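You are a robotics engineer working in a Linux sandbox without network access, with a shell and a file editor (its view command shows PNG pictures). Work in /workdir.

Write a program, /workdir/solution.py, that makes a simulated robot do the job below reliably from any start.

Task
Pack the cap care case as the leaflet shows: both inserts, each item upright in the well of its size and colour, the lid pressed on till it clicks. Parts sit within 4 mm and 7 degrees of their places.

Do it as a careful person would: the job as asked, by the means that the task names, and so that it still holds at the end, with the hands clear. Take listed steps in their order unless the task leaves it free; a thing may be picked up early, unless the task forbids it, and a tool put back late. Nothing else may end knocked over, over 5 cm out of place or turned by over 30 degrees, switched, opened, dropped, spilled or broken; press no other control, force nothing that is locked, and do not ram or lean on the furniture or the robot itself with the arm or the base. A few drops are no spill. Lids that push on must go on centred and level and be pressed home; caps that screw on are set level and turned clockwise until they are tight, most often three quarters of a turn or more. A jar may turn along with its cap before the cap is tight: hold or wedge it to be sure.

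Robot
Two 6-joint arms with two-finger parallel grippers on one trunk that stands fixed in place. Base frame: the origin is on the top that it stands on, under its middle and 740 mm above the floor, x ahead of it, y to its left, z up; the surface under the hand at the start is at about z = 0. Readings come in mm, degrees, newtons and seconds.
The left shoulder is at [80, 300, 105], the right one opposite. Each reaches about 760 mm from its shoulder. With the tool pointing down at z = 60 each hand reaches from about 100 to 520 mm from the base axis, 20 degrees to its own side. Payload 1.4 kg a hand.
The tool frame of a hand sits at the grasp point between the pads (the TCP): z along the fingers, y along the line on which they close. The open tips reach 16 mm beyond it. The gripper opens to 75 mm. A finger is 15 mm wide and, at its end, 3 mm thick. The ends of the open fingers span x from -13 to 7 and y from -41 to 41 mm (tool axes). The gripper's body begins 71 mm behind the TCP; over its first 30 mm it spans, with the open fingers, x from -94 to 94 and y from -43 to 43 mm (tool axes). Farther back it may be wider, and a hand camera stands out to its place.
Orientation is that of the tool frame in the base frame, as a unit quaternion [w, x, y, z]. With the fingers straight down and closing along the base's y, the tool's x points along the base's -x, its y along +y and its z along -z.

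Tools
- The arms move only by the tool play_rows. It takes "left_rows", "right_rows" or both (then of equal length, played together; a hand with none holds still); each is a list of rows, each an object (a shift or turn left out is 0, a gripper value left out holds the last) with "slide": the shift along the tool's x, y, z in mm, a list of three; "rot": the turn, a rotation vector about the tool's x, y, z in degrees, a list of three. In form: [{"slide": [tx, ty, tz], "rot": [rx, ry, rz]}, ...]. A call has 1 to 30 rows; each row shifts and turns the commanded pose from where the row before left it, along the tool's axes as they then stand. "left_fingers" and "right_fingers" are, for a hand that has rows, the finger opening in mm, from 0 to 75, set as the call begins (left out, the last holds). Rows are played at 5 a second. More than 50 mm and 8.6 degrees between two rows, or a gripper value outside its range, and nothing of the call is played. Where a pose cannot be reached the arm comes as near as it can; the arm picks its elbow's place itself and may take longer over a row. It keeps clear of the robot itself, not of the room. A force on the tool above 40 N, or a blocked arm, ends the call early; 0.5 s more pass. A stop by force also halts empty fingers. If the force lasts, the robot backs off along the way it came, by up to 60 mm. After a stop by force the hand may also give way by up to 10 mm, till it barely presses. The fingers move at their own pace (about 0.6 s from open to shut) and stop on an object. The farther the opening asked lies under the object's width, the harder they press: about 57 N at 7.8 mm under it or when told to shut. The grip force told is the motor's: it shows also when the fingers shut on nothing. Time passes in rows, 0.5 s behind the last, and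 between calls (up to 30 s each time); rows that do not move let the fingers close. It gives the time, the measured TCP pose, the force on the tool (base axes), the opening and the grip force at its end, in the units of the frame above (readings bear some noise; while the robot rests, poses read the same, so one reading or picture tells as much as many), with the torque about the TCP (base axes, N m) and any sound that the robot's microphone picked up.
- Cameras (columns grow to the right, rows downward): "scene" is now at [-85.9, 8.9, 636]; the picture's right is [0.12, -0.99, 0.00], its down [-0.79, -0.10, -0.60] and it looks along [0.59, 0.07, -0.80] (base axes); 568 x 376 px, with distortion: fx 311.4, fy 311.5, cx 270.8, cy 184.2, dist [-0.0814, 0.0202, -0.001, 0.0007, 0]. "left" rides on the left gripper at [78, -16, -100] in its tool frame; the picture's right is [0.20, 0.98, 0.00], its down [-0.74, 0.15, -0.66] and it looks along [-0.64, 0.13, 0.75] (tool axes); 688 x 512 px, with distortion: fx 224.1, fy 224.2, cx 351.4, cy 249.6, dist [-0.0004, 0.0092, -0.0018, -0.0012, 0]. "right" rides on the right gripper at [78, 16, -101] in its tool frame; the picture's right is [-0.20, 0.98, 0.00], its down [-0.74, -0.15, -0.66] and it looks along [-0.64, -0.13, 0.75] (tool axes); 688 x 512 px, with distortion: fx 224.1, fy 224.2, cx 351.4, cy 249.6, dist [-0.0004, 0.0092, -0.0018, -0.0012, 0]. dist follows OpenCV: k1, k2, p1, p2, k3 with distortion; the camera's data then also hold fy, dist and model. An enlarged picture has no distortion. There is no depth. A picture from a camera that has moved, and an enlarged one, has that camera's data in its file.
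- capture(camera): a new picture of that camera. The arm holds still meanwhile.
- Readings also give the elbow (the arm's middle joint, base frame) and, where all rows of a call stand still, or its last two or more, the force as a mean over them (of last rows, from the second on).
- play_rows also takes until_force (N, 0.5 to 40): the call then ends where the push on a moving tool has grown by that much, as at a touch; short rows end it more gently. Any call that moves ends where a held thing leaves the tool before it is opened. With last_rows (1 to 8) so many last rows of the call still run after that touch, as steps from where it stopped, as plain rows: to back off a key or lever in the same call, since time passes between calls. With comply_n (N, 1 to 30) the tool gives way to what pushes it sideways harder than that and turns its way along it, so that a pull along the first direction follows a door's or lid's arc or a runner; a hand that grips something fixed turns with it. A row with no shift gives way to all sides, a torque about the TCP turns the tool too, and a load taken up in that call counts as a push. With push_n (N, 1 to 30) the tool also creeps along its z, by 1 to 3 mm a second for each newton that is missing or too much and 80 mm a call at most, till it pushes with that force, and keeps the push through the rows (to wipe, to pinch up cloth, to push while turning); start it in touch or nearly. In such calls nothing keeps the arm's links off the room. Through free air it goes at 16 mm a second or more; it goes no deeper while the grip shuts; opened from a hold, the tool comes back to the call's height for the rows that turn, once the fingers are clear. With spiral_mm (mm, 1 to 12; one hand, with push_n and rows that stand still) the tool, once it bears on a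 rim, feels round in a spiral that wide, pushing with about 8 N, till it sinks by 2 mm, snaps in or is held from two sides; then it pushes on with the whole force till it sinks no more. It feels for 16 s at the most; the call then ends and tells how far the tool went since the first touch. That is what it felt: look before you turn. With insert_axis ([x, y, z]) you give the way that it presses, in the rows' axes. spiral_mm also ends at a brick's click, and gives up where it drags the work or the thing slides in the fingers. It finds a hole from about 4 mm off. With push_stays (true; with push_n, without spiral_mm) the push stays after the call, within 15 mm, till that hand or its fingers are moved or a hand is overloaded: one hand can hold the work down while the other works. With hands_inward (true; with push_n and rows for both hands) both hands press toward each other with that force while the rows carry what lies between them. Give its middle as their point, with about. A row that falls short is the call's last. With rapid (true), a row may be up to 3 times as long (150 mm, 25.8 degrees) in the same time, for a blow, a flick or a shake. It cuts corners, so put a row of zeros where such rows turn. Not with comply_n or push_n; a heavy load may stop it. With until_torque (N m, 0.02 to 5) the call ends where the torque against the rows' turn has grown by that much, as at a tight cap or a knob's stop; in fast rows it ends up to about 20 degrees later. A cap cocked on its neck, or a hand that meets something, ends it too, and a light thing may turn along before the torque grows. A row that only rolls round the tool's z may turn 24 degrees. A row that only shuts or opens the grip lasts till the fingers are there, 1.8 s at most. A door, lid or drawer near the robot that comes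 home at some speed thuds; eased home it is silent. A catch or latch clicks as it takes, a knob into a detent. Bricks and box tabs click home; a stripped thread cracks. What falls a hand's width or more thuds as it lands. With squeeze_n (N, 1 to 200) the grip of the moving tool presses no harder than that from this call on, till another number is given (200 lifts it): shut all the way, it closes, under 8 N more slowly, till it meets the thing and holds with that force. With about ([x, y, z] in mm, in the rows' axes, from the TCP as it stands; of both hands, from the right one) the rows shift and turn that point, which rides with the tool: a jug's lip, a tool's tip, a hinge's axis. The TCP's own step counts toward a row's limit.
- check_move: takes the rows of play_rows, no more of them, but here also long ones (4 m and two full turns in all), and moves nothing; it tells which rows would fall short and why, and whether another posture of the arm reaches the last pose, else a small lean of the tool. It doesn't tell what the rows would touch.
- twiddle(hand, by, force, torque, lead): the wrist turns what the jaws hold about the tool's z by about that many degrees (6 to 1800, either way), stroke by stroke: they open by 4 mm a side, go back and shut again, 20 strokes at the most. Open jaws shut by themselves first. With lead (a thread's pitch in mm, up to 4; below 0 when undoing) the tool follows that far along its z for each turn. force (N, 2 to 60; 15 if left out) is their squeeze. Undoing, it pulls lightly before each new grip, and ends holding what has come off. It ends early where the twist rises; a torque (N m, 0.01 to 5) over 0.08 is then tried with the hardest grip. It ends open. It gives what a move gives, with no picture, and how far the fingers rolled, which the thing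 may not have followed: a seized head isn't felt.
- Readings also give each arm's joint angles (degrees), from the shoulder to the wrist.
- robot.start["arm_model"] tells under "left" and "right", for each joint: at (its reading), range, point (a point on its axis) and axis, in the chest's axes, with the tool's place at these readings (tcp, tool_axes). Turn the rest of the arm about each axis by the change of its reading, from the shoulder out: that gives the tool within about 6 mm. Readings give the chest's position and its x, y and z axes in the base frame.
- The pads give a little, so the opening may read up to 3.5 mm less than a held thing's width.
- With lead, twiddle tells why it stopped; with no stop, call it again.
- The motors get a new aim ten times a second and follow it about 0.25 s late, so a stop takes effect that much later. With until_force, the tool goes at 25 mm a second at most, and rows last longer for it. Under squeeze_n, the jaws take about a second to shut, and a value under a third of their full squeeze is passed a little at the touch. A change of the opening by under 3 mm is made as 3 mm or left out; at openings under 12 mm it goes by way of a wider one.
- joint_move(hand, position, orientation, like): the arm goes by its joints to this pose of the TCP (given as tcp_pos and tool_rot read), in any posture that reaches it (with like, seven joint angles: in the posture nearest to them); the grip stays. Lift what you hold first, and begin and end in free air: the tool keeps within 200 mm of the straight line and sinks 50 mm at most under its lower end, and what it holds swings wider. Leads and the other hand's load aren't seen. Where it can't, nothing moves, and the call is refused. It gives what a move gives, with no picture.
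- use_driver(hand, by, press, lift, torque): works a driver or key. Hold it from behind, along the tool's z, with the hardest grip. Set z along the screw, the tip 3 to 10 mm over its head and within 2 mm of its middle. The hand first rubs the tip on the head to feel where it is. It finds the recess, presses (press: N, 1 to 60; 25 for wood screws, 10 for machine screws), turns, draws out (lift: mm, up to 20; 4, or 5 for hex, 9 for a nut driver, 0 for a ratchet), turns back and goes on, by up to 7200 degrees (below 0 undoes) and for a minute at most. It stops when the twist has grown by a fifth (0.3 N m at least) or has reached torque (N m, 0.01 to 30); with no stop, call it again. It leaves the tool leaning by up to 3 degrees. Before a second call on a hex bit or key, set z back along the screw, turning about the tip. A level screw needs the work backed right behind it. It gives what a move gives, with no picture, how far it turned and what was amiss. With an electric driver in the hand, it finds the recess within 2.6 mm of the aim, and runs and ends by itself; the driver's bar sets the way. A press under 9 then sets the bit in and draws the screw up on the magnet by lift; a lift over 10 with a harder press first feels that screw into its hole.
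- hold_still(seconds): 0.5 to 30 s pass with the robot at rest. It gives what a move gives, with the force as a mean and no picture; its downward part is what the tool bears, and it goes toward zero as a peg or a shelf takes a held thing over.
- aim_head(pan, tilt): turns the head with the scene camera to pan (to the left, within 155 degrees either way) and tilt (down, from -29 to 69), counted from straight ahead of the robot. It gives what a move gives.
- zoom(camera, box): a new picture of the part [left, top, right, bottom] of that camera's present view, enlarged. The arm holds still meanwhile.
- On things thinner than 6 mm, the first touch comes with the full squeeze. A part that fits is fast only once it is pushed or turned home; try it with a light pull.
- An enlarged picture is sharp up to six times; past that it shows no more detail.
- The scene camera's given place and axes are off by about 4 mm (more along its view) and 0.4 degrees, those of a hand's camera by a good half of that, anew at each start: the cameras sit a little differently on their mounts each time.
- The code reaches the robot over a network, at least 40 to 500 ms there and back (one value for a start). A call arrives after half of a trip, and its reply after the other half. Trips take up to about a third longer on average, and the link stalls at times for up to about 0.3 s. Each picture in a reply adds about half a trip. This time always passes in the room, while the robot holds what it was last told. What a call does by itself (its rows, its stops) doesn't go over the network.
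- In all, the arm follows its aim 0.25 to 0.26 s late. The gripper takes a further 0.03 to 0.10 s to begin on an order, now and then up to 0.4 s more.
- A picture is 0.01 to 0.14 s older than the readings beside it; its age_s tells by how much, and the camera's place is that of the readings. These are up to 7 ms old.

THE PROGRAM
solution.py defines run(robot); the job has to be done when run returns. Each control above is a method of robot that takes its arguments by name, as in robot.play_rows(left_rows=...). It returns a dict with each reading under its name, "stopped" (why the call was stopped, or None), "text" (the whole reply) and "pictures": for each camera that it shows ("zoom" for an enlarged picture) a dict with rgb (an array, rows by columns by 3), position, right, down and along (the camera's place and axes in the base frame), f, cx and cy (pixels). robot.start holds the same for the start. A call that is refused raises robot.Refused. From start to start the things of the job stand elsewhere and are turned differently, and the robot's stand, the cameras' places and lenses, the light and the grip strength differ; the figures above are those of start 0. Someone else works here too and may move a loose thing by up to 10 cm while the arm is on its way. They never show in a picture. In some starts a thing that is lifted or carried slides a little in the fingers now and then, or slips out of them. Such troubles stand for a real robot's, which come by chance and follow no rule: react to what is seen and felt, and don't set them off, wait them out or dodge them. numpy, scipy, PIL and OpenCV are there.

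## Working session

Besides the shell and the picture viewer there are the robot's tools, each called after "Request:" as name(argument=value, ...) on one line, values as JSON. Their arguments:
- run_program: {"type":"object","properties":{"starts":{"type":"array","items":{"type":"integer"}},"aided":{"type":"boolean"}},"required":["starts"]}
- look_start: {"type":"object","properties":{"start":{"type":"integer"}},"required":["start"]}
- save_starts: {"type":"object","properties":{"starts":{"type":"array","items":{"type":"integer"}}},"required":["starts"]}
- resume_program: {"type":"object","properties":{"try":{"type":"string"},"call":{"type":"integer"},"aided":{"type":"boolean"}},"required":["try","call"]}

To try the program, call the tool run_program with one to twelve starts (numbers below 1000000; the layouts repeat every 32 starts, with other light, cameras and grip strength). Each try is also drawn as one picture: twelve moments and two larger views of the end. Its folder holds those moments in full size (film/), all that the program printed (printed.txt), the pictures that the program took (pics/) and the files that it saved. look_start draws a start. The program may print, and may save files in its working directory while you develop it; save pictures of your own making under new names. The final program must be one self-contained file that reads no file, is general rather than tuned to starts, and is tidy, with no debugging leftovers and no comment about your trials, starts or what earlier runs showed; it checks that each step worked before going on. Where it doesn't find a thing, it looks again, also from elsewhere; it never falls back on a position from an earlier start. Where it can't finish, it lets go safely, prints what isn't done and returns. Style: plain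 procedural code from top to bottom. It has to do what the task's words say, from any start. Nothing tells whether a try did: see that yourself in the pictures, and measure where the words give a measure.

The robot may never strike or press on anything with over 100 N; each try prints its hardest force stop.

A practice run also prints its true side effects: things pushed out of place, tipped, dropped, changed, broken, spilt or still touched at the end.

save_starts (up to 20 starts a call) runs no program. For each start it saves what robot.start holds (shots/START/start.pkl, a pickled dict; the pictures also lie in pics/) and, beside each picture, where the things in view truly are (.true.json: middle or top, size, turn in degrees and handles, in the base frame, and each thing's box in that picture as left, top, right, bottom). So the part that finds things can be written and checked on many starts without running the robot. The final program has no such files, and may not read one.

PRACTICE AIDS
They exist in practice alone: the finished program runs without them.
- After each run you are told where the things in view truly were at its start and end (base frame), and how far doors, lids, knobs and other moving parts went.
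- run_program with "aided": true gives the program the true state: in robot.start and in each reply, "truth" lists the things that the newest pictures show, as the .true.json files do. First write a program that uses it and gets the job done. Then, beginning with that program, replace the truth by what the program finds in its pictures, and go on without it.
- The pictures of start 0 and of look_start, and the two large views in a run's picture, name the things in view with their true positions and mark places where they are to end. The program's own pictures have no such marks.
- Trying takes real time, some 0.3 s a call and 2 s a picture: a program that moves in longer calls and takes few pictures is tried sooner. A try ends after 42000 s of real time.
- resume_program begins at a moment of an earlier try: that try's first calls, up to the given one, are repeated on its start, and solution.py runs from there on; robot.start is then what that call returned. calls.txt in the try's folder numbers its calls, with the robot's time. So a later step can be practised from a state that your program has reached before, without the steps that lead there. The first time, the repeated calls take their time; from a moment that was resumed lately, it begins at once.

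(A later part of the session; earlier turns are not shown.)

```bash
cd /workdir; cat src/65_plan.py src/70_survey.py
```

```text
# ---------------------------------------------------------------- choosing grips

TILTS = (-38, -30, -22, -12, 0, 8, 16, 24, 31, 38, 44, 50)
STEEP_TILTS = (-120, -105, -90, -72, -55, -48, -41, -35, 44, 50, 55, 61, 75, 90, 105, 120)
LEANS = (0, -8, 8, -16, 16, -23, 23, -30, 30)
GAPE, SLIM, RELEASE = 16.0, 9.0, 7.0  # by how much the fingers open wider than a thing
NEVER = 1e3


def turns_of(name):
    """The turns that leave a thing alike, as a column."""
    return standing(0, 0, np.arange(0, 360, SHAPES[name]['period'] or 15))[:, None]


def grips_of(name):
    """Tool poses in a thing's axes, by turn and by kind; each kind's width and cost.

    The tool tilts about the line on which the fingers close. On a handle it may also lean across it, to reach farther.
    """
    shape = SHAPES[name]
    if name in BAYS:
        holds = [(yaw, INSERT_TOP, 12, lean, 0.0) for yaw in (90, 270) for lean in LEANS]
        holds += [(yaw, INSERT_TOP, 32, 0, 1.5) for yaw in (0, 180)]
    elif name == 'case lid':
        holds = [(0, LID_TOP, 24, lean, 0.0) for lean in LEANS]
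    elif shape['b']:
        holds = [(yaw, INSERT_TOP + up, 2 * shape[side], 0, cost + up / 6) for up in (0, 5)
                 for yaw, side, cost in ((90, 'a', 0.0), (0, 'b', 3.5 if name == 'felt brush' else 0.8))]
    elif ITEMS[name][6] == 'bottle':
        holds = [(0, 30, 30, 0, 0.0), (0, 55, 20.6, 0, 1.2)]
    else:
        holds = [(0, max(INSERT_TOP, shape['height'] - 32) + up, 2 * shape['a'], 0, up / 6) for up in (0, 5)]
    poses, widths, costs = [], [], []
    for (yaw, level, width, lean, cost), tilt in itertools.product(holds, TILTS):
        turn = grip_turn(0, tilt)
        height = level + 3.5 + (width / 2 + 6.5) * abs(np.sin(np.radians(lean)))
        tips = pose(height * UP, spin(2, yaw) @ spin(0, lean))
        poses.append(tips @ pose(-(FINGER_POINTS @ turn[2]).min() * UP, turn))
        widths.append(width)
        costs.append(cost + ((tilt - 5) / 35) ** 2 + lean ** 2 / 130)
    return SimpleNamespace(poses=turns_of(name) @ np.array(poses), widths=np.array(widths), costs=np.array(costs))


def fallen_grips(name):
    """Like grips_of, for a thing on its side: steep ones, with the fingertips past its middle and off the table."""
    shape = SHAPES[name]
    sides = [(0, shape['a'], shape['b'] or shape['a'])] + [(90, shape['b'], shape['a'])] * bool(shape['b'])
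    levels = shape['height'] / 2, shape['height'] - 10
    poses, widths, costs = [], [], []
    for (yaw, half, across), tilt, level, depth in itertools.product(sides, STEEP_TILTS, levels, (1, 0.55)):
        turn, side = grip_turn(0, tilt), np.sign(tilt)
        tips = FINGER_POINTS[FINGER_POINTS[:, 2] > 0] @ turn.T
        place = side * (depth * min(half - 1.5, 12) - (side * tips[:, 0]).max()), 0, level - (turn @ [-1, 0, 10])[2]
        poses.append(standing(0, 0, yaw) @ pose(place, turn))
        widths.append(20.6 if 'bottle' in name and level > 60 else 2 * across)
        costs.append(3.0 * (abs(tilt) > 62) + 4 * (1 - depth))
    return SimpleNamespace(poses=turns_of(name) @ np.array(poses), widths=np.array(widths), costs=np.array(costs))


def aloft(job, hand, name, tool, grip, rise):
    """The pose of a tool with a thing in its grip, raised so far.

    Where the wrist can't bend for that, the thing hangs aslant. A leaning grip is drawn up and in, so it may swing.
    """
    shape, frame = SHAPES[name], tool @ inverse(grip)
    foot = list(itertools.product((-shape['a'], shape['a']), (-shape['b'], shape['b']), [0]))
    ease = np.clip(1.6 * (joints_for(job, hand, lifted(tool, rise))[..., 3:4] - 80), 0, 18)
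    axis = unit(np.cross(tool[..., :3, 3] - arm_base(hand), UP))
    held = pose(frame[..., :3, 3]) @ nudge(np.concatenate([0 * axis, ease * axis], -1)) @ pose(rot=frame[..., :3, :3])
    dip = carry(frame, foot)[..., 2].min(-1) - carry(held, foot)[..., 2].min(-1)
    swing = 0.7 * shape['b'] * np.abs(grip[..., 2, 1:2]) * (UP + np.cross(axis, UP))
    return pose((rise + dip)[..., None] * UP + swing) @ held @ grip


def backed_off(name, tool, share=1.0):
    """The tool drawn up, square to the line on which the fingers close, till they are clear of the thing."""
    across = tool[..., :3, 1]
    length = 58 if 'bottle' in name else 40 if name in ITEMS else 33
    return pose(share * length * unit(UP - across * across[..., 2:])) @ tool


def rise_of(name, frame, solids):
    """How far a thing has to go straight up from this pose to be free of what stands round it."""
    body, rises = body_balls(name), np.array([22.0, 33, 43, 55, 67, 79, 97])
    gaps = gaps_of(carry(pose(np.outer(rises, UP)) @ frame, body[:, :3]), body[:, 3], solids, 11.5)
    return rises[np.argmax(gaps - rises / 200)]


def strain(job, hand, name, tools):
    """The joint angles at tool poses and on the way back from them, and how awkward these are."""
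    joints = joints_for(job, hand, np.array([backed_off(name, tools, share) for share in (0, 0.5, 1)]))
    spare = workable(hand, joints)
    costs = (np.maximum(20 - spare[:2], 0) ** 2).mean(0) / 60
    costs += (joints[0, ..., 5] / 110) ** 2 + ((joints[0, ..., 4] - 90) / 50) ** 2
    return joints, np.where(spare.min(0) > 2, costs, NEVER)


def station(job, hand, name, grips, frame, gape, kinds=True):
    """What it costs to take a thing, or to let it go, at this pose: for each kind of grip, at its best turn."""
    solids = obstacles(job, hand, [name])
    itself = [bounded(moved_planes(frame, planes)) for planes in SHAPES[name]['solids']]
    rise, tools = rise_of(name, frame, solids), frame @ grips.poses
    joints, costs = strain(job, hand, name, tools)
    joints = np.concatenate([joints, [joints_for(job, hand, aloft(job, hand, name, tools, grips.poses, rise))]])
    if gape == RELEASE:
        costs += (np.maximum(150 - lean_of(tools), 0) / 10) ** 2 + 75 * tools[..., 2, 1] ** 2
    costs = np.where(kinds & (workable(hand, joints[-1]) > 2), costs, NEVER)
    for width in set(grips.widths):
        for stage in range(4):
            pick = (costs < NEVER) & (grips.widths == width)
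            if pick.any():
                balls = hand_balls(hand, width + gape * (stage < 3))
                gaps = clearance(job, hand, joints[stage, pick], balls, solids + itself * (stage < 3))
                costs[pick] += NEVER * (gaps < 1)
        pick = (costs < NEVER) & (grips.widths == width)
        if pick.any():
            balls = hand_balls(hand, width + gape)
            room = clearance(job, hand, joints_for(job, hand, lifted(tools[pick], 6)), balls, solids)
            elbow_room = body_gap(job, hand, joints[:, pick], balls).min(0)
            costs[pick] += np.maximum(9.5 - room, 0) / 3 + np.maximum(16 - elbow_room, 0) / 2
    costs += 2.5 * sum(np.abs(joints[0] - failed).max(-1) < 12 for arm, failed in job.mishaps if arm == hand) ** 2
    best = costs.argmin(0), np.arange(len(grips.widths))
    return SimpleNamespace(hand=hand, frame=frame, rise=rise, gape=gape, costs=costs[best], grips=grips.poses[best],
                           at=joints[0][best], above=joints[-1][best])


def place_of(name):
    """What a thing is to end on, and its pose there."""
    if name in ITEMS:
        return ITEMS[name][0], standing(*ITEMS[name][1:3])
    return 'care case', standing(BAYS[name], 0, 0, CASE_FLOOR) if name in BAYS else standing(0, 0, 0, LID_SEAT)


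def best_leg(job, name, grips, pairs, parent):
    """The cheapest way to carry a thing between a pair of stations for which a route is found."""
    options = [(grips.costs[kind] + take.costs[kind] + put.costs[kind], kind, take, put)
               for take, put in pairs for kind in range(len(grips.costs))]
    routes = 0
    for cost, kind, take, put in sorted(options, key=lambda option: option[0])[:20]:
        if cost >= NEVER or routes == 3:
            break
        hand, grip, width = take.hand, take.grips[kind], grips.widths[kind]
        balls, solids = loaded_balls(hand, width, name, grip), obstacles(job, hand, [name])
        ends = np.array([take.above[kind], put.above[kind]])
        if clearance(job, hand, ends[int(job.parents[name] == hand):], balls, solids).min() < 2:
            continue
        routes += 1
        if route(job, hand, *ends, balls, solids) is not None:
            target = inverse(where(job, parent)) @ put.frame @ put.grips[kind] @ inverse(grip)
            return SimpleNamespace(name=name, hand=hand, grip=grip, width=width, gape=take.gape, lift=take.rise,
                                   rise=put.rise, parent=parent, target=target, cost=cost,
                                   start=take.at[kind], end=put.at[kind])
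    return None


def stopovers(job, name, rest):
    """Poses where a thing may rest so for a while, the room round each, and what it then rides on."""
    shape, grid = SHAPES[name], table_grid(5)
    points = grid.reshape(-1, 3) + 8 * UP
    free = cv2.resize(job.bare, grid.shape[1::-1]).ravel() > -0.5
    case = moved_planes(where(job, 'care case'), box_planes((-154, -99, 0), (154, 99, CASE_TOP)))
    for planes in STAND + TURRETS + job.walls + solids_of(job, set(job.frames) - {name}) + [case]:
        free &= (planes[:, :3] @ points.T - planes[:, 3:]).max(0) > 0
    distance = 5 * cv2.distanceTransform(np.uint8(free.reshape(grid.shape[:2])), cv2.DIST_L2, 5) - 3
    x, y, _ = grid[::4, ::4][distance[::4, ::4] > min(shape['a'], shape['b'] or shape['a'])].T
    yaws = np.arange(0, (shape['period'] or 1) if lean_of(rest) < 45 else 360, 15 if name in LARGE else 30)
    frames = standing(x[:, None], y[:, None], yaws).reshape(-1, 4, 4) @ rest
    frames = frames[np.minimum(*[norm(frames[:, :2, 3] - arm_base(hand)[:2]) for hand in HANDS]) < 560]
    sizes = itertools.product((1, 0.6, 0.2), [0]) if name in LARGE else itertools.product([1], (0, shape['height']))
    outline = np.vstack([contour(shape['a'] * part, shape['b'] * part, 12)[0] + height * UP for part, height in sizes])
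    room = probe(distance, (carry(frames, outline) - grid[0, 0])[..., 1::-1] / 5).min(-1)
    frames, room = frames[room > 8], np.minimum(room[room > 8], 60)
    bays = [standing(x, 0, turn, CASE_FLOOR) for insert, x in BAYS.items() for turn in (0, 180)
            if name in BAYS and insert not in job.packed]
    frames = np.concatenate([frames, where(job, 'care case') @ np.reshape(bays, (-1, 4, 4))])
    return frames, np.r_[room, [8] * len(bays)], [None] * len(room) + ['care case'] * len(bays)


def hope_of(job, name, grips, ends, frames):
    """A quick guess at the cost of a leg between one of some stations and each of many poses."""
    hope = np.full(len(frames), NEVER)
    for end in ends:
        kinds = np.argsort(end.costs + grips.costs)[:min(10, (end.costs < NEVER).sum())]
        near = norm(frames[:, :2, 3] - arm_base(end.hand)[:2]) < 600
        if len(kinds) and near.any():
            tools = frames[near, None, None] @ grips.poses[::1 + len(grips.poses) // 12, kinds]
            costs = strain(job, end.hand, name, tools)[1].min(1)
            hope[near] = np.minimum(hope[near], (costs + end.costs[kinds] + grips.costs[kinds]).min(1))
    return hope


def relay(job, name, grips, takes, rest, later, puts, least):
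    """The best leg to a stopover, counting the leg on to the puts in a later grip; None unless it costs under least."""
    frames, room, parents = stopovers(job, name, rest)
    chosen = np.flatnonzero((np.random.default_rng(0).random(len(frames)) * len(frames) < 2500) | (room == 8))
    frames, room, best = frames[chosen], room[chosen], None
    hope = hope_of(job, name, grips, takes, frames) + hope_of(job, name, later, puts, frames) + 20 / room
    for _ in range(25):
        if not len(hope) or hope.min() >= least:
            break
        index = np.argmin(hope)
        frame, parent = frames[index], parents[chosen[index]]
        apart = frames - frame
        hope[(norm(apart[:, :3, 3]) < 45) & (norm(apart[:, :3, :3]).max(-1) < 0.35)] = NEVER
        again = [station(job, put.hand, name, later, frame, GAPE, put.costs < NEVER).costs + put.costs for put in puts]
        onward = 20 / room[index] + (np.array(again) + later.costs).min()
        if onward < least:
            gape = RELEASE if parent else GAPE
            pairs = [(take, station(job, take.hand, name, grips, frame, gape, take.costs < NEVER)) for take in takes]
            leg = best_leg(job, name, grips, pairs, parent)
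            if leg and leg.cost + onward < least:
                best, least = leg, leg.cost + onward - 1.5
    return best


def plan(job, name, onward=True):
    """The next leg of a thing's way to its place: straight there if it can be, else to where it can be taken anew.

    A thing that can't go on so, or isn't to, is put where it is easy to take, if it is held or lies on its side.
    """
    usual, frame, holder, best = grips_of(name), where(job, name), job.parents[name], None
    rests = rests_of(name)
    rest = rests[0] if lean_of(frame) < 60 else max(rests, key=lambda rest: abs(rest[2, :2] @ frame[2, :2]))
    grips = later = usual if rest is rests[0] else fallen_grips(name)
    if holder in HANDS:
        grip = inverse(frame) @ true_tool(job, holder)
        grips = SimpleNamespace(poses=turns_of(name) @ grip, widths=np.array([job.openings[holder] + 1]),
                                costs=np.zeros(1))
        takes = [SimpleNamespace(hand=holder, rise=0, gape=0, costs=np.zeros(1), grips=[grip],
                                 at=[None], above=[job.joints[holder]])]
    else:
        for gape in (GAPE, SLIM):
            takes = [station(job, hand, name, grips, frame, gape) for hand in HANDS]
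            if min(take.costs.min() for take in takes) < 6:
                break
    if onward:
        parent, local = place_of(name)
        place = where(job, parent) @ local
        pairs = [(take, station(job, take.hand, name, grips, place, RELEASE)) for take in takes]
        best = best_leg(job, name, grips, pairs, parent)
        if not best or best.cost > 6:
            puts = [station(job, hand, name, usual, place, RELEASE) for hand in HANDS]
            least = best.cost - 1 - 10 * (name in PENS) if best else NEVER
            best = relay(job, name, grips, takes, rests[0], usual, puts, least) or best
    if not best and (holder in HANDS or rest is not rests[0]):
        anywhere = [SimpleNamespace(hand=hand, costs=NEVER * (later.costs > 2)) for hand in HANDS]
        best = relay(job, name, grips, takes, rest, later, anywhere, NEVER)
    return best


# ---------------------------------------------------------------- the first look round

OVERLOOKS = np.array([[0.0, -22, 96, 86, 90, 0], [45, -22, 96, 86, 100, -40], [-5, -10, 90, 84, 85, 75]])


def sweep(job, pans):
    """Views of the table from the head: for each pan, a far and a near one."""
    lens, views = job.lenses['scene'], []
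    for pan in pans:
        job.robot.aim_head(pan=pan, tilt=58)
        for shift in (-0.22, 0.22):
            views.append(enlarge(job, 'scene', [lens['cx'], lens['cy'] + shift * lens['f']], 620 / lens['f']))
        if abs(pan) < 30:
            views.append(look_all(job, 'scene'))
    return views


def spot(job, views, names):
    """Find those of the named things whose place is not known; first the plain ones, which may hide the others."""
    for least, name in itertools.product((CERTAIN, SURE), names):
        if name not in job.frames and (name in ITEMS or least == SURE):
            pens = [where(job, pen)[:3, 3] for pen in PENS if pen in job.frames]
            near = np.mean(pens, 0) if name == 'black fabric pen' and pens else None
            chosen = [view for view in views if ('dist' in view) == (name == 'care case') or view['camera'] in HANDS]
            adopt(job, views[0]['camera'], name, find(job, chosen, name, near, 130), least - 0.08 * (name in LARGE))
    if 'pen rack' not in job.frames and all(pen in job.frames for pen in PENS):
        places = np.array([where(job, pen)[:2, 3] for pen in PENS])
        along = np.linalg.svd(places - places.mean(0))[2][0]
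        frame = standing(*places.mean(0), np.degrees(np.arctan2(along[1], along[0])))
        believe(job, 'pen rack', frame, doubt_of(frame, 5, 3))


def survey(job):
    """Park the arms, find everything, and learn how the cameras and the arms are off. False if the case isn't found."""
    for hand in HANDS:
        joints = job.joints[hand]
        follow(job, hand, [np.array([joints[0], -10, 72, 80, 90, joints[5]]), np.array([0, -25, 80, 70, 90, 0]), PARK])
    views = sweep(job, (66, 22, -22, -66))
    spot(job, views, LARGE)
    find_walls(job, views)
    spot(job, views, SMALL)
    for hand, side in HANDS.items():
        if any(name not in job.frames for name in LARGE + SMALL) and travel(job, hand, ASIDE):
            more = sweep(job, (-85 * side, -55 * side, -20 * side))
            spot(job, more, LARGE + SMALL)
            views += more
    park(job, *HANDS)
    for name in LARGE[:4]:
        if name in job.frames:
            middle = carry(where(job, name), [SHAPES[name]['middle']])[0]
            views.append(look(job, 'scene', middle, SHAPES[name]['extent']))
    for view in views:
        if 'dist' not in view:
            observe(job, view, NEEDED + ['pen rack'])
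    find_walls(job, views)
    job.bare = wood_map(job, views, table_grid(10))
    if 'care case' not in job.frames:
        return False
    votes = sum(label_side(job, view) for view in views)
    for hand in HANDS:
        known = False
        for joints in OVERLOOKS:
            if travel(job, hand, joints):
                view = look_all(job, hand)
                known |= bool(observe(job, view, NEEDED, 0.58))
                if known:
                    spot(job, [view], LARGE + SMALL)
                    votes += label_side(job, view)
    if votes < 0:
        turn_round(job, 'care case')
    return True
```

```bash
cd /workdir; cat src/80_handle.py src/90_run.py
```

```text
# ---------------------------------------------------------------- picking up and putting down

SQUEEZE, UNSURE = 25.0, 3.0
SLIP = np.diag([3, 3, 3, 4, 4, 4]) ** 2
GIVE = np.diag([3, 3, 3, 0.5, 0.5, 0.5]) ** 2


def work_fingers(job, hand, opening, **options):
    return play(job, hand, [job.aims[hand]], fingers=opening, **options)


def close_look(job, camera, name):
    shape = SHAPES[name]
    return look(job, camera, carry(where(job, name), [shape['middle']])[0], shape['extent'] + 15)


def grade(fit):
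    return fit['support'] if fit and fit['share'] > 0.12 else 0.0


def check(job, view, name, *chances, culprit=None):
    """Refine what is believed of a thing, which may have been displaced by one of the chances; false if it isn't seen.

    The case gets the benefit of the doubt, as the edges of its dark rim fade in shadow.
    """
    best, loose, expected = measure(job, view, name, rounds=4), chances[0], sighting(job, view, name)[0]
    merit, benefit = grade(best), 0.12 * (name == 'care case')
    for rank, chance in enumerate(chances, 1):
        fit = measure(job, view, name, chance, 10) if merit + benefit < 0.82 else None
        toll = 0.04 * rank + benefit + 0.006 * norm(fit['seen'][:3, 3] - expected[:3, 3]) if fit else 1.0
        if grade(fit) - toll > merit:
            best, loose, merit = fit, chance, grade(fit) - toll
    if grade(best) + benefit / 2 < 0.55:
        return False
    learn(job, view, name, best, loose, culprit or name)
    return True


def forget(job, name):
    """A thing is not where it was believed to be."""
    job.last_seen[name] = where(job, name)
    del job.frames[name], job.parents[name]


def differs(first, second, shift, turn):
    step = step_of(inverse(first) @ second)
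    return norm(step[:3]) > shift or norm(step[3:]) > turn


def grip_on(job, leg):
    return inverse(where(job, leg.name)) @ true_tool(job, leg.hand)


def in_fingers(job, leg, doubt):
    """The covariance, in a held thing's axes, of shifts along and turns about the tool's axes."""
    change = adjoint(grip_on(job, leg))
    return change @ np.diag(np.square(doubt)) @ change.T


def slip_of(job, leg):
    """How a thing may slide between the pads; one that hangs by its handle may also swing."""
    lean = abs(grip_on(job, leg)[2, 1])
    doubt = [2.5, 0.3, 2.5, 0.4, 2.5, 0.3] if leg.name in ITEMS else [2.5, 1, 2.5, 2 + 12 * lean, 4, 2]
    return in_fingers(job, leg, doubt)


def without_edges(job, view, name):
    """A view with a thing's edges blanked out, lest they be taken for those of a thing in front of it."""
    fit, free = measure(job, view, name), view['free'].copy()
    if grade(fit) > 0.55:
        marks = features(view, SHAPES[name], fit['seen'], blockers_of(job, view, name, fit['seen']))
        along = 2.2 * view['f'] / fit['seen'][2, 3] * marks['normals'][:, ::-1] * [1, -1]
        cv2.polylines(free, np.int32(marks['places'][:, None] + along[:, None] * [[-1], [1]] + 0.5), False, 0, 4)
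    return {**view, 'free': free}


def check_held(job, view, leg):
    """Check a thing in the fingers; if an item has slid, then most likely straight down."""
    slip = likely = slip_of(job, leg)
    if leg.name in ITEMS:
        likely = in_fingers(job, leg, [0.5, 0.2, 0.5, 0.3, 0.8, 0.3]) + doubt_of(where(job, leg.name), 0, 0, 4, 0)
        view = without_edges(job, view, leg.parent) if leg.parent in job.frames else view
    return check(job, view, leg.name, likely, 7 * slip)


def holds(job, leg):
    """Whether the fingers still have the thing between them."""
    if 4 < job.openings[leg.hand] < leg.width + 8:
        return True
    forget(job, leg.name)
    return False


def centre_on(job, hand, name):
    """The fingers hold a thing in their middle, and a light one square to their pads."""
    slots = np.r_[np.arange(STATES)[SLOTS[hand]][22:], np.arange(STATES)[SLOTS[name]]]
    trials = job.errors[slots] + 0.01 * np.eye(13, 12, -1)
    held = job.mounts[hand] @ nudge(trials[:, :6]) @ job.frames[name] @ nudge(trials[:, 6:])
    along_pads = np.argsort(np.abs(held[0, 1, :3]))[:2] if SHAPES[name]['b'] else [2]
    offsets = np.c_[carry(held, [inverse(held[0])[2, 3] * UP])[:, 0, 1], np.degrees(held[:, 1, along_pads])]
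    offsets = offsets[:, :3 if name in ITEMS else 1]
    slope = np.zeros((offsets.shape[1], STATES))
    slope[:, slots] = (offsets[1:] - offsets[0]).T / 0.01
    insist(job, slope, -offsets[0], np.full(len(slope), 0.45))


def doubt_at(job, hand, joints, name):
    """How many mm a hand may be off from a thing when it comes to these joint angles."""
    there = SimpleNamespace(**{**vars(job), 'joints': {hand: joints}})
    slope = sighting(there, {'camera': hand}, name)[1][:3]
    return np.trace(slope @ job.cov @ slope.T) ** 0.5


def patrol(job, view, names):
    """Forget any of the named things that a view, and then a closer one, fails to show where it should be."""
    for name in names:
        fit = measure(job, view, name) if in_sight(job, view, name) else None
        if fit and fit['share'] > 0.5 and fit['quality'] < 0.4 and job.alarms.count(name) < 2:
            if not check(job, close_look(job, 'scene', name), name, doubt_of(where(job, name), 2, 2)):
                job.alarms.append(name)
                forget(job, name)


def undisturbed(job, name):
    """Whether the loose things between a thing and the case still stand where they stood."""
    busy = {name, *job.parents.values()}
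    loose = [other for other in NEEDED if other in job.frames and not job.parents[other] and other not in busy]
    patrol(job, look(job, 'scene', 0.7 * where(job, name)[:3, 3] + 0.3 * where(job, 'care case')[:3, 3], 300), loose)
    return not job.last_seen


def case_shifted(job):
    """Whether the head sees that the case has been shifted with all that is in it; it is then believed to be there."""
    old = where(job, 'care case')
    view = look(job, 'scene', old[:3, 3], 290)
    there, anywhere = measure(job, view, 'care case'), measure(job, view, 'care case', doubt_of(old, 45, 3), 30)
    if grade(anywhere) < max(0.5, grade(there) + 0.25):
        return False
    frame = camera_of(job, view)[0] @ anywhere['seen']
    frame = standing(*frame[:2, 3], yaw_of(frame))
    believe(job, 'care case', frame, doubt_of(frame, 5, 2))
    return True


def take(job, leg):
    """Pick a thing up; false if that didn't go as planned."""
    hand, name = leg.hand, leg.name
    frame, opening = where(job, name), leg.width + leg.gape

    def tool_for(share):
        return backed_off(name, where(job, name) @ leg.grip, share)

    def still_there():
        if not check(job, close_look(job, hand, name), name, doubt_of(frame, 5, 5)):
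            forget(job, name)
        return name in job.frames and not differs(frame, where(job, name), 7, 8)

    if not (travel(job, hand, joints_for(job, hand, tool_for(1)), 22, fingers=opening) and undisturbed(job, name)):
        return False
    if doubt_at(job, hand, joints_for(job, hand, tool_for(1)), name) > UNSURE:
        check(job, close_look(job, hand, name), name, doubt_of(frame, 2, 2))
    if not (travel(job, hand, joints_for(job, hand, tool_for(1)), fingers=opening) and still_there()):
        return False
    for _ in range(2):
        if differs(tool_for(1), true_tool(job, hand), leg.gape / 5, 3):
            glide(job, hand, tool_for(1), 5)
    if not (glide(job, hand, tool_for(0.45), 6) and still_there()):
        return False
    tool = lifted(tool_for(0), -6 * abs(leg.grip[2, 1]) - 1.5 * (lean_of(frame) > 60))
    for tolerance in (3.5, 4.5, 6):
        if differs(tool, true_tool(job, hand), tolerance, 3):
            glide(job, hand, tool, 6)
    arrived, squeeze = not differs(tool, true_tool(job, hand), 8, 5), 200 if name in LARGE else SQUEEZE
    if not (arrived and work_fingers(job, hand, 0, squeeze_n=squeeze) and holds(job, leg)):
        work_fingers(job, hand, opening)
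        glide(job, hand, backed_off(name, true_tool(job, hand)), 8)
        return False
    tool = true_tool(job, hand)
    loosen(job, name, in_fingers(job, leg, [1.2, 2.5, 0.8, 2, 1, 2.5]))
    hand_over(job, name, hand)
    centre_on(job, hand, name)
    glide(job, hand, [lifted(tool, leg.lift - 10), aloft(job, hand, name, tool, grip_on(job, leg), leg.lift)], 6)
    return (holds(job, leg) and check_held(job, close_look(job, hand, name), leg)
            and not differs(leg.grip, grip_on(job, leg), 5, 6))


def put(job, leg):
    """Carry the held thing to the end of its leg and let it go there; false if that didn't go as planned."""
    hand, name, shape = leg.hand, leg.name, SHAPES[leg.name]
    rim = {'care case': CASE_TOP - leg.target[2, 3], None: 3}.get(leg.parent, INSERT_TOP)

    def target():
        return where(job, leg.parent) @ leg.target

    def tool_for(height):
        return lifted(target(), height) @ grip_on(job, leg)

    def miss():
        return step_of(pose(-target()[:3, 3]) @ where(job, name) @ pose(rot=target()[:3, :3].T))

    def aim(both):
        """See the thing and what it is to go into from the hand, and from the head too if need be."""
        unseen = {name, leg.parent} - {None}
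        for camera in (hand, 'scene'):
            if camera == hand or unseen or both:
                between = (target()[:3, 3] + where(job, name)[:3, 3]) / 2 + 25 * UP
                view = look(job, camera, between, shape['extent'] + 35)
                if not holds(job, leg):
                    return False
                if name not in unseen and name != 'case lid':
                    check(job, view, name, GIVE, culprit=hand)
                if name in unseen and check_held(job, view, leg):
                    unseen.discard(name)
                if leg.parent and check(job, view, leg.parent, doubt_of(where(job, leg.parent), 3, 1.5)):
                    unseen.discard(leg.parent)
        if leg.parent in unseen and not case_shifted(job) and leg.parent not in job.parents.values():
            forget(job, leg.parent)
        return not unseen and not differs(grip, grip_on(job, leg), 5, 6)

    def sink(height):
        """Lower the thing to this height over its place; false if something bears it or turns it aside."""
        for _ in range(2):
            glide(job, hand, tool_for(height), 2.5)
            if miss()[2] < height + 2.7:
                return norm(miss()[:2]) < 4
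        return False

    grip, wary = grip_on(job, leg), name in BAYS or not leg.parent
    for berth in (22, 0):
        above = joints_for(job, hand, aloft(job, hand, name, tool_for(0), grip_on(job, leg), leg.rise))
        if not berth or name == 'case lid' or doubt_at(job, hand, above, leg.parent or 'care case') > UNSURE:
            arrived = travel(job, hand, above, berth)
            if not (holds(job, leg) and arrived and aim(wary)):
                return False
    glide(job, hand, tool_for(rim + 5), 4)
    for attempt in range(4):
        for count, tolerance in enumerate(np.linspace(0.8, 1.3, 5) if leg.parent else [4]):
            if not aim(name in BAYS or count == 0 and (wary or attempt > 0)):
                glide(job, hand, lifted(true_tool(job, hand), 15), 5)
                return False
            if norm(miss()[:2]) + np.radians(abs(miss()[5])) * shape['b'] / 2 < tolerance and miss()[2] > rim:
                break
            glide(job, hand, [tool_for(rim + 10), tool_for(rim + 5)], 3)
        if norm(miss()[:2]) > (4 if leg.parent else 10):
            return False
        if not leg.parent or sink(rim - 6) and sink(rim - 11):
            for _ in range(2):
                if miss()[2] > 1.5:
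                    glide(job, hand, tool_for(-1.5), 3, until_force=15)
            if miss()[2] < (4 + attempt if leg.parent == 'care case' else 8):
                break
        glide(job, hand, [tool_for(rim + 15), tool_for(rim + 7)], 3)
        loosen(job, name, slip_of(job, leg) / 2)
    else:
        return False
    believe(job, name, target(), doubt_of(target(), *((0.7, 1) if leg.parent else (3, 2))), leg.parent)
    work_fingers(job, hand, leg.width + (RELEASE if leg.parent else GAPE))
    glide(job, hand, backed_off(name, true_tool(job, hand)), 8)
    if not check(job, close_look(job, hand, name), name, SLIP):
        forget(job, name)
        return False
    return True


def press_lid(job):
    """Press on the middle of the lid's handle with shut fingers, harder step by step; true if it clicked."""
    hand = min(HANDS, key=lambda hand: abs(norm(where(job, 'case lid')[:2, 3] - arm_base(hand)[:2]) - 300))

    def tool_for(height):
        top = carry(where(job, 'case lid'), [SHAPES['case lid']['height'] * UP])[0]
        toward = top - arm_base(hand)
        turn = grip_turn(np.degrees(np.arctan2(toward[1], toward[0])), 11)
        return pose(top + height * UP - turn @ [7, 0, 16], turn)

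    if not (travel(job, hand, joints_for(job, hand, tool_for(25))) and work_fingers(job, hand, 0, squeeze_n=200)):
        return False
    if not check(job, close_look(job, hand, 'case lid'), 'case lid', doubt_of(where(job, 'case lid'), 2, 1)):
        return False
    glide(job, hand, [tool_for(12), tool_for(-2)], 3)
    since_click = 0
    for _ in range(25):
        pressed = play(job, hand, [lifted(job.aims[hand], -depth) for depth in (2.5, 5, 5, 5)])
        since_click += job.clicked
        if not pressed or since_click > 2 or job.clicked and job.reply[hand + '_ft_force'][2] > 32:
            break
    for _ in range(12):
        if true_tool(job, hand)[2, 3] < tool_for(12)[2, 3]:
            play(job, hand, [lifted(job.aims[hand], height) for height in (7, 14, 20)])
    return job.clicked


# ---------------------------------------------------------------- the job

STEPS = [['balm jar', 'paste jar', 'wax jar'], ['proofer bottle', 'rinse bottle', 'wash bottle'],
         ['stain soap', 'felt brush', 'sweatband tape', 'suede eraser', 'lint refill'], PENS]


def in_place(job, name):
    parent, local = place_of(name)
    if job.parents.get(name) != parent:
        return False
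    seen, period = inverse(where(job, parent) @ local) @ where(job, name), SHAPES[name]['period']
    return norm(seen[:3, 3]) < 3 and lean_of(seen) < 5 and (not period or abs(wrap(yaw_of(seen), period)) < 5)


def home_already(job, name, last):
    """Whether the head sees a thing, last known near its place, in that place; if so, it is believed to be there."""
    parent, local = place_of(name)
    if last is None or name == parent or parent not in job.frames:
        return False
    frame = where(job, parent) @ local
    if norm(frame[:2, 3] - last[:2, 3]) > 40:
        return False
    believe(job, name, frame, doubt_of(frame, 0.7, 1), parent)
    fit = measure(job, close_look(job, 'scene', name), name)
    if fit and fit['share'] > 0.2 and fit['quality'] > SURE:
        return True
    del job.frames[name], job.parents[name]
    return False


def lookouts(job, name, last):
    """Views in which to seek a thing: near its last place, all round, with each arm aside, and from the hands."""
    if last is not None:
        yield [look(job, 'scene', carry(last, [SHAPES[name]['middle']])[0] * [1, 1, 0], 150 + SHAPES[name]['extent'])]
    yield sweep(job, (66, 22, -22, -66))
    for hand, side in HANDS.items():
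        if travel(job, hand, ASIDE):
            yield sweep(job, (-85 * side, -55 * side, -20 * side))
    for hand, joints in itertools.product(HANDS, OVERLOOKS):
        if travel(job, hand, joints):
            yield [look_all(job, hand)]


def search(job, name):
    """Find a thing that is not where it was believed to be, whether it stands or has fallen."""
    last, job.park = job.last_seen.pop(name, None), PARK
    park(job, *HANDS)
    if home_already(job, name, last):
        return True
    for views in lookouts(job, name, last):
        sights = find(job, views, name)
        if name in ITEMS and len(views) == 1 or max([sight[0] for sight in sights], default=0) < CERTAIN:
            options = [option for view in views for option in rummage(job, view, name)]
            sights += [try_pose(job, view, name, frame, rest) for _, frame, view, rest in options]
        adopt(job, views[0]['camera'], name, sights, SURE)
        if name in job.frames:
            break
    if name == 'care case' and name in job.frames and last is not None and where(job, name)[:3, 0] @ last[:3, 0] < 0:
        turn_round(job, name)
    return name in job.frames


def let_go(job):
    """Set down what a hand still holds: in a free place if it can be, else straight below."""
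    for name in [name for name in job.frames if job.parents[name] in HANDS]:
        for _ in range(3):
            leg = job.parents.get(name) in HANDS and plan(job, name, onward=False)
            if leg and not put(job, leg):
                job.mishaps.append((leg.hand, leg.end))
        hand = job.parents.get(name)
        if hand in HANDS:
            height = carry(where(job, name), body_balls(name)[:, :3])[:, 2].min()
            glide(job, hand, lifted(true_tool(job, hand), -height), 4, until_force=10)
            work_fingers(job, hand, job.openings[hand] + GAPE)
            hand_over(job, name, None)
            glide(job, hand, backed_off(name, true_tool(job, hand)), 8)
            forget(job, name)


def pack(job, name):
    """Bring one thing to its place, whatever happens on the way; the hands end empty."""
    job.mishaps, doubted = [], False
    for _ in range(14):
        for lost, last in list(job.last_seen.items()):
            if search(job, lost) and lost == name and not differs(last, where(job, name), 15, 15):
                loosen(job, name, doubt_of(last, 8, 8, 4, 25 * (name in ITEMS)))  # the hand missed it: it may lean
            else:
                job.mishaps = []
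        if not all(needed in job.frames or search(job, needed) for needed in ('care case', place_of(name)[0], name)):
            break
        if in_place(job, name):
            job.packed.append(name)
            return True
        held = job.parents[name] in HANDS
        if not held:
            job.park = ASIDE if where(job, name)[0, 3] < arm_base('left')[0] - 20 else PARK
        leg = plan(job, name)
        if leg is None:
            if held or doubted:
                break
            forget(job, name)
            doubted = True
        elif not held and not take(job, leg):
            job.mishaps += [(leg.hand, leg.start)] * (job.parents.get(name) != leg.hand)
        elif not put(job, leg):
            job.mishaps.append((leg.hand, leg.end))
    let_go(job)
    return False


def pack_step(job, names):
    """Pack the things of one step of the leaflet; one that fails gets another turn after the others."""
    for name in names * 2:
        if name not in job.packed:
            pack(job, name)
    return all(name in job.packed for name in names)


def inspect(job):
    """Look over the wells once more. An item that doesn't show there, but somewhere else, is packed anew."""
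    park(job, *HANDS)
    patrol(job, close_look(job, 'scene', 'care case'), ITEMS)
    strays = [name for name in list(job.last_seen) if search(job, name) and not in_place(job, name)]
    job.packed = [name for name in job.packed if name not in strays]
    return pack_step(job, strays)


def close_case(job):
    """Set the lid on and press it till it clicks; without a click it is sought afresh."""
    job.clicked = False
    for _ in range(3):
        if pack(job, 'case lid') and press_lid(job):
            return True
        if 'case lid' in job.frames:
            forget(job, 'case lid')
    return False


def run(robot):
    job, closed = new_job(robot), False
    try:
        if survey(job) or survey(job):
            inserts = sorted(BAYS, key=lambda name: -(where(job, 'care case') @ place_of(name)[1])[1, 3])
            closed = all(pack_step(job, names) for names in [inserts, *STEPS]) and inspect(job) and close_case(job)
    except robot.Refused as refusal:
        print('The robot refused a call:', refusal)
        let_go(job)
    park(job, *HANDS)
    if closed:
        print('The case is packed and its lid has clicked home.')
    else:
        unpacked = [name for name in [*BAYS, *ITEMS] if name not in job.packed]
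        print('Not done:', ', '.join(unpacked + ['closing the lid']))
```

```bash
cd /workdir; cat src/45_belief.py src/10_base.py
```

```text
# ---------------------------------------------------------------- where everything is
#
# One Kalman filter holds the errors of the cameras' seats, of the arms' readings and of each thing's pose.
# An arm has: offsets of six joints, sag of four, the seat of its base, play at the tool, the seat of its camera.

PLAY = np.array([0.9, 0.9, 0.7, 0.18, 0.18, 0.18])
ARM_DOUBT = np.r_[1.5, 2, 2, 2.5, 2.5, 2.5, 0.15, 0.15, 0.5, 0.5, 4, 4, 3, 0.3, 0.3, 0.5,
                  PLAY, 1.5, 1.5, 2, 0.2, 0.2, 0.2]
SCENE_DOUBT = np.array([3, 3, 5, 0.35, 0.35, 0.35])
HEAD, HEAD_CAMERA = np.array([-160.0, 0.0, 694.0]), pose([91, 0, 25], [[0, 0, 1], [-1, 0, 0], [0, -1, 0]])
SIZES = {'scene': 6, 'left': 28, 'right': 28, **{name: 6 for name in SHAPES}}
SLOTS = {name: slice(end - SIZES[name], end) for name, end in zip(SIZES, itertools.accumulate(SIZES.values()))}
STATES = sum(SIZES.values())


def picture_pose(picture):
    axes = np.array([picture['right'], picture['down'], picture['along']], float).T
    return pose(picture['position'], Rotation.from_matrix(axes).as_matrix())


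def new_job(robot):
    """All that the program keeps: readings, commands, and what it believes about the table."""
    start = robot.start
    doubt = np.r_[SCENE_DOUBT, ARM_DOUBT, ARM_DOUBT, np.zeros(6 * len(SHAPES))]
    job = SimpleNamespace(robot=robot, reply=start, lenses=start['pictures'], gains={},
                          aims={}, joints={}, mounts={}, openings={},
                          errors=np.zeros(STATES), cov=np.diag(doubt ** 2), frames={}, parents={}, walls=[], bare=None,
                          last_seen={}, alarms=[], mishaps=[], packed=[], clicked=False, park=PARK)
    for hand in HANDS:
        job.aims[hand] = tool_read(start, hand)
        job.joints[hand] = joints_of(hand, job.aims[hand])
        job.mounts[hand] = inverse(job.aims[hand]) @ picture_pose(start['pictures'][hand])
        job.openings[hand] = start[hand + '_opening']
    return job


def base_seat(hand, errors):
    return pose(arm_base(hand)) @ nudge(errors[..., 10:16]) @ pose(-arm_base(hand))


def true_links(job, hand, joints, errors=None):
    """Where the links and the tool truly are when the joints read so."""
    errors = job.errors[SLOTS[hand]] if errors is None else errors
    bent = joints + errors[..., :6]
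    bent[..., 1:5] += errors[..., 6:10] * gravity(hand, joints)
    seat = base_seat(hand, errors)
    frames = [seat @ frame for frame in links(hand, bent)]
    return frames[:-1] + [frames[-1] @ nudge(errors[..., 16:22])]


def true_tool(job, hand):
    return true_links(job, hand, job.joints[hand])[-1]


def joints_for(job, hand, tools):
    """What the joints have to read for the tool truly to stand at these poses."""
    errors = job.errors[SLOTS[hand]]
    bent = joints_of(hand, inverse(base_seat(hand, errors)) @ tools @ inverse(nudge(errors[16:22])))
    joints = bent - errors[:6]
    joints[..., 1:5] -= errors[6:10] * gravity(hand, joints)
    return joints


def whereabouts(job, name):
    """The pose of a thing or of a hand's camera, and how it steps in its own axes with each error."""
    if name is None:
        return np.eye(4), np.zeros((6, STATES))
    errors = job.errors[SLOTS[name]]
    if name in HANDS:
        trials = errors + 0.01 * np.eye(29, 28, -1)
        frames = true_links(job, name, job.joints[name], trials)[-1] @ job.mounts[name] @ nudge(trials[:, 22:])
        slope = np.zeros((6, STATES))
        slope[:, SLOTS[name]] = step_of(inverse(frames[0]) @ frames[1:]).T / 0.01
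        return frames[0], slope
    parent, slope = whereabouts(job, job.parents[name])
    frame = job.frames[name] @ nudge(errors)
    slope = adjoint(inverse(frame)) @ slope
    slope[:, SLOTS[name]] += np.eye(6)
    return parent @ frame, slope


def where(job, name):
    if name is None:
        return np.eye(4)
    if name in HANDS:
        return true_tool(job, name) @ job.mounts[name] @ nudge(job.errors[SLOTS[name]][22:])
    return where(job, job.parents[name]) @ job.frames[name] @ nudge(job.errors[SLOTS[name]])


def camera_of(job, view):
    if view['camera'] in HANDS:
        return whereabouts(job, view['camera'])
    slope = np.zeros((6, STATES))
    slope[:, SLOTS['scene']] = np.eye(6)
    return view['pose'] @ nudge(job.errors[SLOTS['scene']]), slope


def sighting(job, view, name):
    """A thing's expected pose in the camera's axes, and how that steps with each error."""
    (camera, camera_slope), (frame, slope) = camera_of(job, view), whereabouts(job, name)
    seen = inverse(camera) @ frame
    return seen, slope - adjoint(inverse(seen)) @ camera_slope


def doubt_of(frame, shift, turn, height=0.15, lean=0.05):
    """The covariance, in a thing's own axes, of shifts and turns on the table and of small ones off it."""
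    both = np.kron(np.eye(2), frame[:3, :3])
    return both.T @ np.diag([shift, shift, height, lean, lean, turn]) ** 2 @ both


def believe(job, name, frame, spread, parent=None):
    """Start afresh on a thing: its pose in the base frame, how doubtful that is, and what it rides on."""
    slot = SLOTS[name]
    job.frames[name], job.parents[name] = inverse(where(job, parent)) @ frame, parent
    job.errors[slot] = job.cov[slot, :] = job.cov[:, slot] = 0
    job.cov[slot, slot] = spread


def hand_over(job, name, parent):
    """Let a thing ride on another parent from now on; all that is known of it stays."""
    (frame, slope), (base, base_slope) = whereabouts(job, name), whereabouts(job, parent)
    local, change = inverse(base) @ frame, np.eye(STATES)
    change[SLOTS[name]] = slope - adjoint(inverse(local)) @ base_slope
    job.cov = change @ job.cov @ change.T
    job.frames[name], job.parents[name], job.errors[SLOTS[name]] = local, parent, 0


def loosen(job, name, spread):
    """Add to the doubt about a thing's pose, or about the play of an arm."""
    slot = np.arange(STATES)[SLOTS[name]][16 * (name in HANDS):][:6]
    job.cov[np.ix_(slot, slot)] += spread


def insist(job, slope, miss, doubt):
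    """Take into the filter that some measures, which step so with the errors, are greater by so much."""
    gain = job.cov @ slope.T @ np.linalg.inv(slope @ job.cov @ slope.T + np.diag(np.square(doubt)))
    job.errors = job.errors + gain @ miss
    job.cov = job.cov - gain @ slope @ job.cov


def turn_round(job, name):
    """Give a thing's own axes half a turn; all that is known of it stays."""
    slot, half = SLOTS[name], standing(0, 0, 180)
    signs = np.ones(STATES)
    signs[slot] = (-1, -1, 1, -1, -1, 1)
    job.frames[name] = job.frames[name] @ half
    job.errors, job.cov = job.errors * signs, job.cov * np.outer(signs, signs)


def note_joints(job, hand, tool):
    """Take a new reading; the farther the arm went, the less of its play is still known."""
    joints = joints_of(hand, tool)
    keep = np.exp(-np.abs(joints - job.joints[hand]).sum() / 6)
    play = np.arange(STATES)[SLOTS[hand]][16:22]
    job.joints[hand] = joints
    job.errors[play] *= keep
    job.cov[play, :] *= keep
    job.cov[:, play] *= keep
    job.cov[play, play] += (1 - keep ** 2) * PLAY ** 2


def arm_solids(job, hand, lens=True):
    frames = true_links(job, hand, job.joints[hand])
    parts = hand_solids(job.openings[hand]) + lens * [box_planes((64, -34, -126), (102, 34, -88))]
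    return ([moved_planes(frames[link], box) for link, box in LINK_BOXES]
            + [moved_planes(frames[-1], part) for part in parts])


def blockers_of(job, view, name, seen):
    """The solids, in the camera's axes, that may hide a part of a thing seen so."""
    back = inverse(camera_of(job, view)[0])
    if 'robot' not in view:
        view['robot'] = [moved_planes(back, planes) for planes in view['arms']]
    solids = list(view['robot'])
    middle = carry(seen, [SHAPES[name]['middle']])[0]
    for other in job.frames:
        if other == name or other == 'case lid':
            continue
        frame, shape = back @ where(job, other), SHAPES[other]
        centre = carry(frame, [shape['middle']])[0]
        nearest = middle * np.clip(centre @ middle / (middle @ middle), 0, 1)
        if norm(centre - nearest) < shape['extent'] + SHAPES[name]['extent']:
            solids += [moved_planes(frame, planes) for planes in shape['solids']]
    return solids


def shape_now(job, name):
    """A thing's shape as it is now: the eraser is squashed to the opening of the fingers that hold it."""
    if name != 'suede eraser' or job.parents[name] not in HANDS:
        return SHAPES[name]
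    a, b, colour, form = ITEMS[name][3:]
    half = job.openings[job.parents[name]] / 2 + 0.15
    return stacked(item_shape(*((min(half, a), b) if half < a + 3 else (a, min(half, b))), colour, form))


def measure(job, view, name, loose=0.0, rounds=1):
    """Fit a thing to a picture near where it is expected; loose is the covariance of a chance displacement."""
    guess, slope = sighting(job, view, name)
    spread = slope @ job.cov @ slope.T + loose + np.diag([0.3, 0.3, 0.3, 0.1, 0.1, 0.1]) ** 2
    return locate(view, shape_now(job, name), guess, spread, blockers_of(job, view, name, guess), rounds)


def learn(job, view, name, fit, loose, culprit):
    """Take a fit into the filter. Where it contradicts the filter, the culprit is taken to have been displaced."""
    turn = np.degrees(0.15 / SHAPES[name]['extent'])
    floor = np.linalg.inv(np.eye(6) + fit['information'] @ np.diag([0.12, 0.12, 0.12, turn, turn, turn]) ** 2)
    information, evidence = floor @ fit['information'], floor @ fit['evidence']
    guess, slope = sighting(job, view, name)
    gap = step_of(inverse(guess) @ fit['seen'])
    surprise = gap @ np.linalg.solve(np.eye(6) + information @ slope @ job.cov @ slope.T, information @ gap)
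    if surprise > 22:
        loosen(job, culprit, loose)
    before = job.errors.copy()
    for _ in range(2):
        guess, slope = sighting(job, view, name)
        gain = job.cov @ slope.T @ np.linalg.inv(np.eye(6) + information @ slope @ job.cov @ slope.T)
        miss = step_of(inverse(guess) @ fit['start']) + slope @ (job.errors - before)
        job.errors = before + gain @ (evidence + information @ miss)
    job.cov -= gain @ information @ slope @ job.cov
    job.cov = (job.cov + job.cov.T) / 2


def table_grid(step, centre=None, radius=None):
    """Points on the table within the robot's reach, or round a centre."""
    low, high = ((-50, -900), (740, 900)) if centre is None else (centre[:2] - radius, centre[:2] + radius)
    x, y = np.meshgrid(np.arange(low[0], high[0], step), np.arange(low[1], high[1], step), indexing='ij')
    return np.stack([x, y, 0 * x], -1)


def solids_of(job, names):
    return [moved_planes(where(job, name), planes) for name in names for planes in SHAPES[name]['solids']]


def shown(job, view, points):
    """Where points of the base frame appear in a view, and whether they lie within it."""
    local = carry(inverse(camera_of(job, view)[0]), points)
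    places = pixels(view, local)
    return places, (probe(view['free'], places) > 0.99) & (local[..., 2] > 20)


def bare_points(job, view, points):
    """Which of these points of the table a view shows with nothing known in the way, and where."""
    places, inside = shown(job, view, points)
    solids = view['arms'] + job.walls + solids_of(job, job.frames)
    if 'care case' in job.frames:
        solids.append(moved_planes(where(job, 'care case'), box_planes((-153, -98, 0), (153, 98, 18))))
    inside[inside] = ~hidden(points[inside] + UP, camera_of(job, view)[0][:3, 3], solids, -4)
    return places, inside


def wood_gains(job, view):
    """The factors, pixel by pixel, that bring the table's wood to its standard colour; the last ones if none shows."""
    points = table_grid(11).reshape(-1, 3)
    points = points[(points[:, 0] > 0) & (np.abs(points[:, 1]) < 830)]
    places, bare = bare_points(job, view, points)
    tones = np.log(probe(view['rgb'], places[bare]) + 5.0)
    warmth = tones[:, 0] - tones[:, 2]
    wood = (warmth > 0.25) & (warmth < 1.2) & (np.abs(tones[:, 0] - tones[:, 1] - 0.38 * warmth) < 0.15)
    if wood.sum() < 40:
        return job.gains.get(view['camera'], 1.0)
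    wood &= np.abs(warmth - np.percentile(warmth[wood], 70)) < 0.15
    usual = np.median(tones[wood], 0)
    job.gains[view['camera']] = np.array(COLOURS['wood']) / (np.exp(usual) - 5)
    rows, columns = view['rgb'].shape[:2]
    cells = np.stack(np.meshgrid(np.linspace(0, columns, 16), np.linspace(0, rows, 12)), -1)
    reach = 55 * view['f'] / norm(points[bare][wood] - view['pose'][:3, 3])
    weights = np.exp(-0.5 * (norm(cells[:, :, None] - places[bare][wood]) / reach) ** 2)
    shade = weights @ np.clip((tones[wood] - usual).mean(1), -0.7, 0.4) / (weights.sum(-1) + 1)
    return job.gains[view['camera']] * cv2.resize(np.exp(-0.8 * shade), (columns, rows))[..., None]


def view_of(job, camera, picture):
    """A picture made ready for matching."""
    view = {key: picture[key] for key in ('f', 'fy', 'cx', 'cy', 'dist', 'rgb') if key in picture}
    view.update(camera=camera, pose=picture_pose(picture), tones={})
    if camera in HANDS:
        note_joints(job, camera, view['pose'] @ inverse(job.mounts[camera]))
    view['free'] = np.pad(np.ones(np.subtract(picture['rgb'].shape[:2], 6), np.float32), 3)
    view['arms'] = arm_solids(job, 'left', camera != 'left') + arm_solids(job, 'right', camera != 'right') + STAND
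    view['image'] = (picture['rgb'] * wood_gains(job, view)).astype(np.float32)
    view['smooth'] = cv2.GaussianBlur(view['image'], (0, 0), 0.7)
    return view


def look_all(job, camera):
    return view_of(job, camera, job.robot.capture(camera=camera)['pictures'][camera])


def enlarge(job, camera, place, power):
    """A view of the camera's picture round a place in it, enlarged so many times."""
    size = np.array(job.lenses[camera]['rgb'].shape[1::-1], float)
    half = size / 2 / np.clip(power, 1.02, 6)
    middle = np.clip(place, half, size - half)
    reply = job.robot.zoom(camera=camera, box=[*(middle - half).tolist(), *(middle + half).tolist()])
    return view_of(job, camera, reply['pictures']['zoom'])


def look(job, camera, point, radius):
    """A view that shows so many mm round a point; the head turns to it."""
    lens = job.lenses[camera]
    if camera in HANDS:
        frame = where(job, camera)
    else:
        toward = point - HEAD
        pan = np.degrees(np.arctan2(toward[1], toward[0]))
        tilt = min(68.0, np.degrees(np.arctan2(-toward[2], norm(toward[:2]))) + 2)
        job.robot.aim_head(pan=float(pan), tilt=float(tilt))
        frame = pose(HEAD, spin(2, pan) @ spin(1, tilt)) @ HEAD_CAMERA
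    local = carry(inverse(frame), [point])[0]
    return enlarge(job, camera, pixels(lens, local), len(lens['rgb']) / 2 * local[2] / (lens['f'] * radius))


"""Pack the cap care case: inserts, jars, bottles, rolls and blocks, pens, lid.

Lengths are in mm and angles in degrees; a pose is a 4x4 matrix in the base frame.
"""
import itertools
from types import SimpleNamespace

import cv2
import numpy as np
from scipy.sparse.csgraph import dijkstra
from scipy.spatial import ConvexHull
from scipy.spatial.transform import Rotation

# ---------------------------------------------------------------- poses


def spin(axis, angle):
    """Rotation matrices about axis 0, 1 or 2; the angle may be an array."""
    angle = np.radians(angle)
    i, j = (axis + 1) % 3, (axis + 2) % 3
    rot = np.zeros(np.shape(angle) + (3, 3))
    rot[..., axis, axis] = 1
    rot[..., i, i] = rot[..., j, j] = np.cos(angle)
    rot[..., j, i] = np.sin(angle)
    rot[..., i, j] = -np.sin(angle)
    return rot


def pose(place=(0, 0, 0), rot=np.eye(3)):
    place, rot = np.asarray(place, float), np.asarray(rot, float)
    out = np.zeros(np.broadcast_shapes(place.shape[:-1], rot.shape[:-2]) + (4, 4))
    out[..., :3, :3] = rot
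    out[..., :3, 3] = place
    out[..., 3, 3] = 1
    return out


def standing(x, y, yaw=0.0, z=0.0):
    return pose(np.stack(np.broadcast_arrays(x, y, z), -1), spin(2, yaw))


def inverse(frame):
    rot = np.swapaxes(frame[..., :3, :3], -1, -2)
    return pose(-(rot @ frame[..., :3, 3:])[..., 0], rot)


def carry(frame, points):
    """Points (n by 3) taken through one pose or through each of many."""
    return np.asarray(points, float) @ np.swapaxes(frame[..., :3, :3], -1, -2) + frame[..., None, :3, 3]


def nudge(step):
    """The pose of a shift and a rotation vector (six numbers)."""
    step = np.asarray(step, float)
    rot = Rotation.from_rotvec(step[..., 3:].reshape(-1, 3), degrees=True).as_matrix()
    return pose(step[..., :3], rot.reshape(step.shape[:-1] + (3, 3)))


def step_of(frame):
    return np.concatenate([frame[..., :3, 3], Rotation.from_matrix(frame[..., :3, :3]).as_rotvec(degrees=True)], -1)


def adjoint(frame):
    """Turns a small step in the frame's own axes into the same step in the outer axes."""
    rot = frame[:3, :3]
    out = np.zeros((6, 6))
    out[:3, :3] = out[3:, 3:] = rot
    out[:3, 3:] = np.radians(np.cross(frame[:3, 3], rot.T).T)
    return out


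def lifted(frame, height):
    return pose([0, 0, height]) @ frame


def yaw_of(frame):
    return np.degrees(np.arctan2(frame[..., 1, 0], frame[..., 0, 0]))


def lean_of(frame):
    return np.degrees(np.arccos(np.clip(frame[..., 2, 2], -1, 1)))


def wrap(angle, period=360.0):
    return (angle + period / 2) % period - period / 2


def norm(vector):
    return np.linalg.norm(vector, axis=-1)


def unit(vector):
    return vector / np.maximum(norm(vector), 1e-9)[..., None]


def box_planes(low, high):
    return np.c_[np.vstack([np.eye(3), -np.eye(3)]), np.r_[high, np.negative(low)]]


def moved_planes(frame, planes):
    normals = planes[:, :3] @ frame[:3, :3].T
    return np.c_[normals, planes[:, 3] + normals @ frame[:3, 3]]
```

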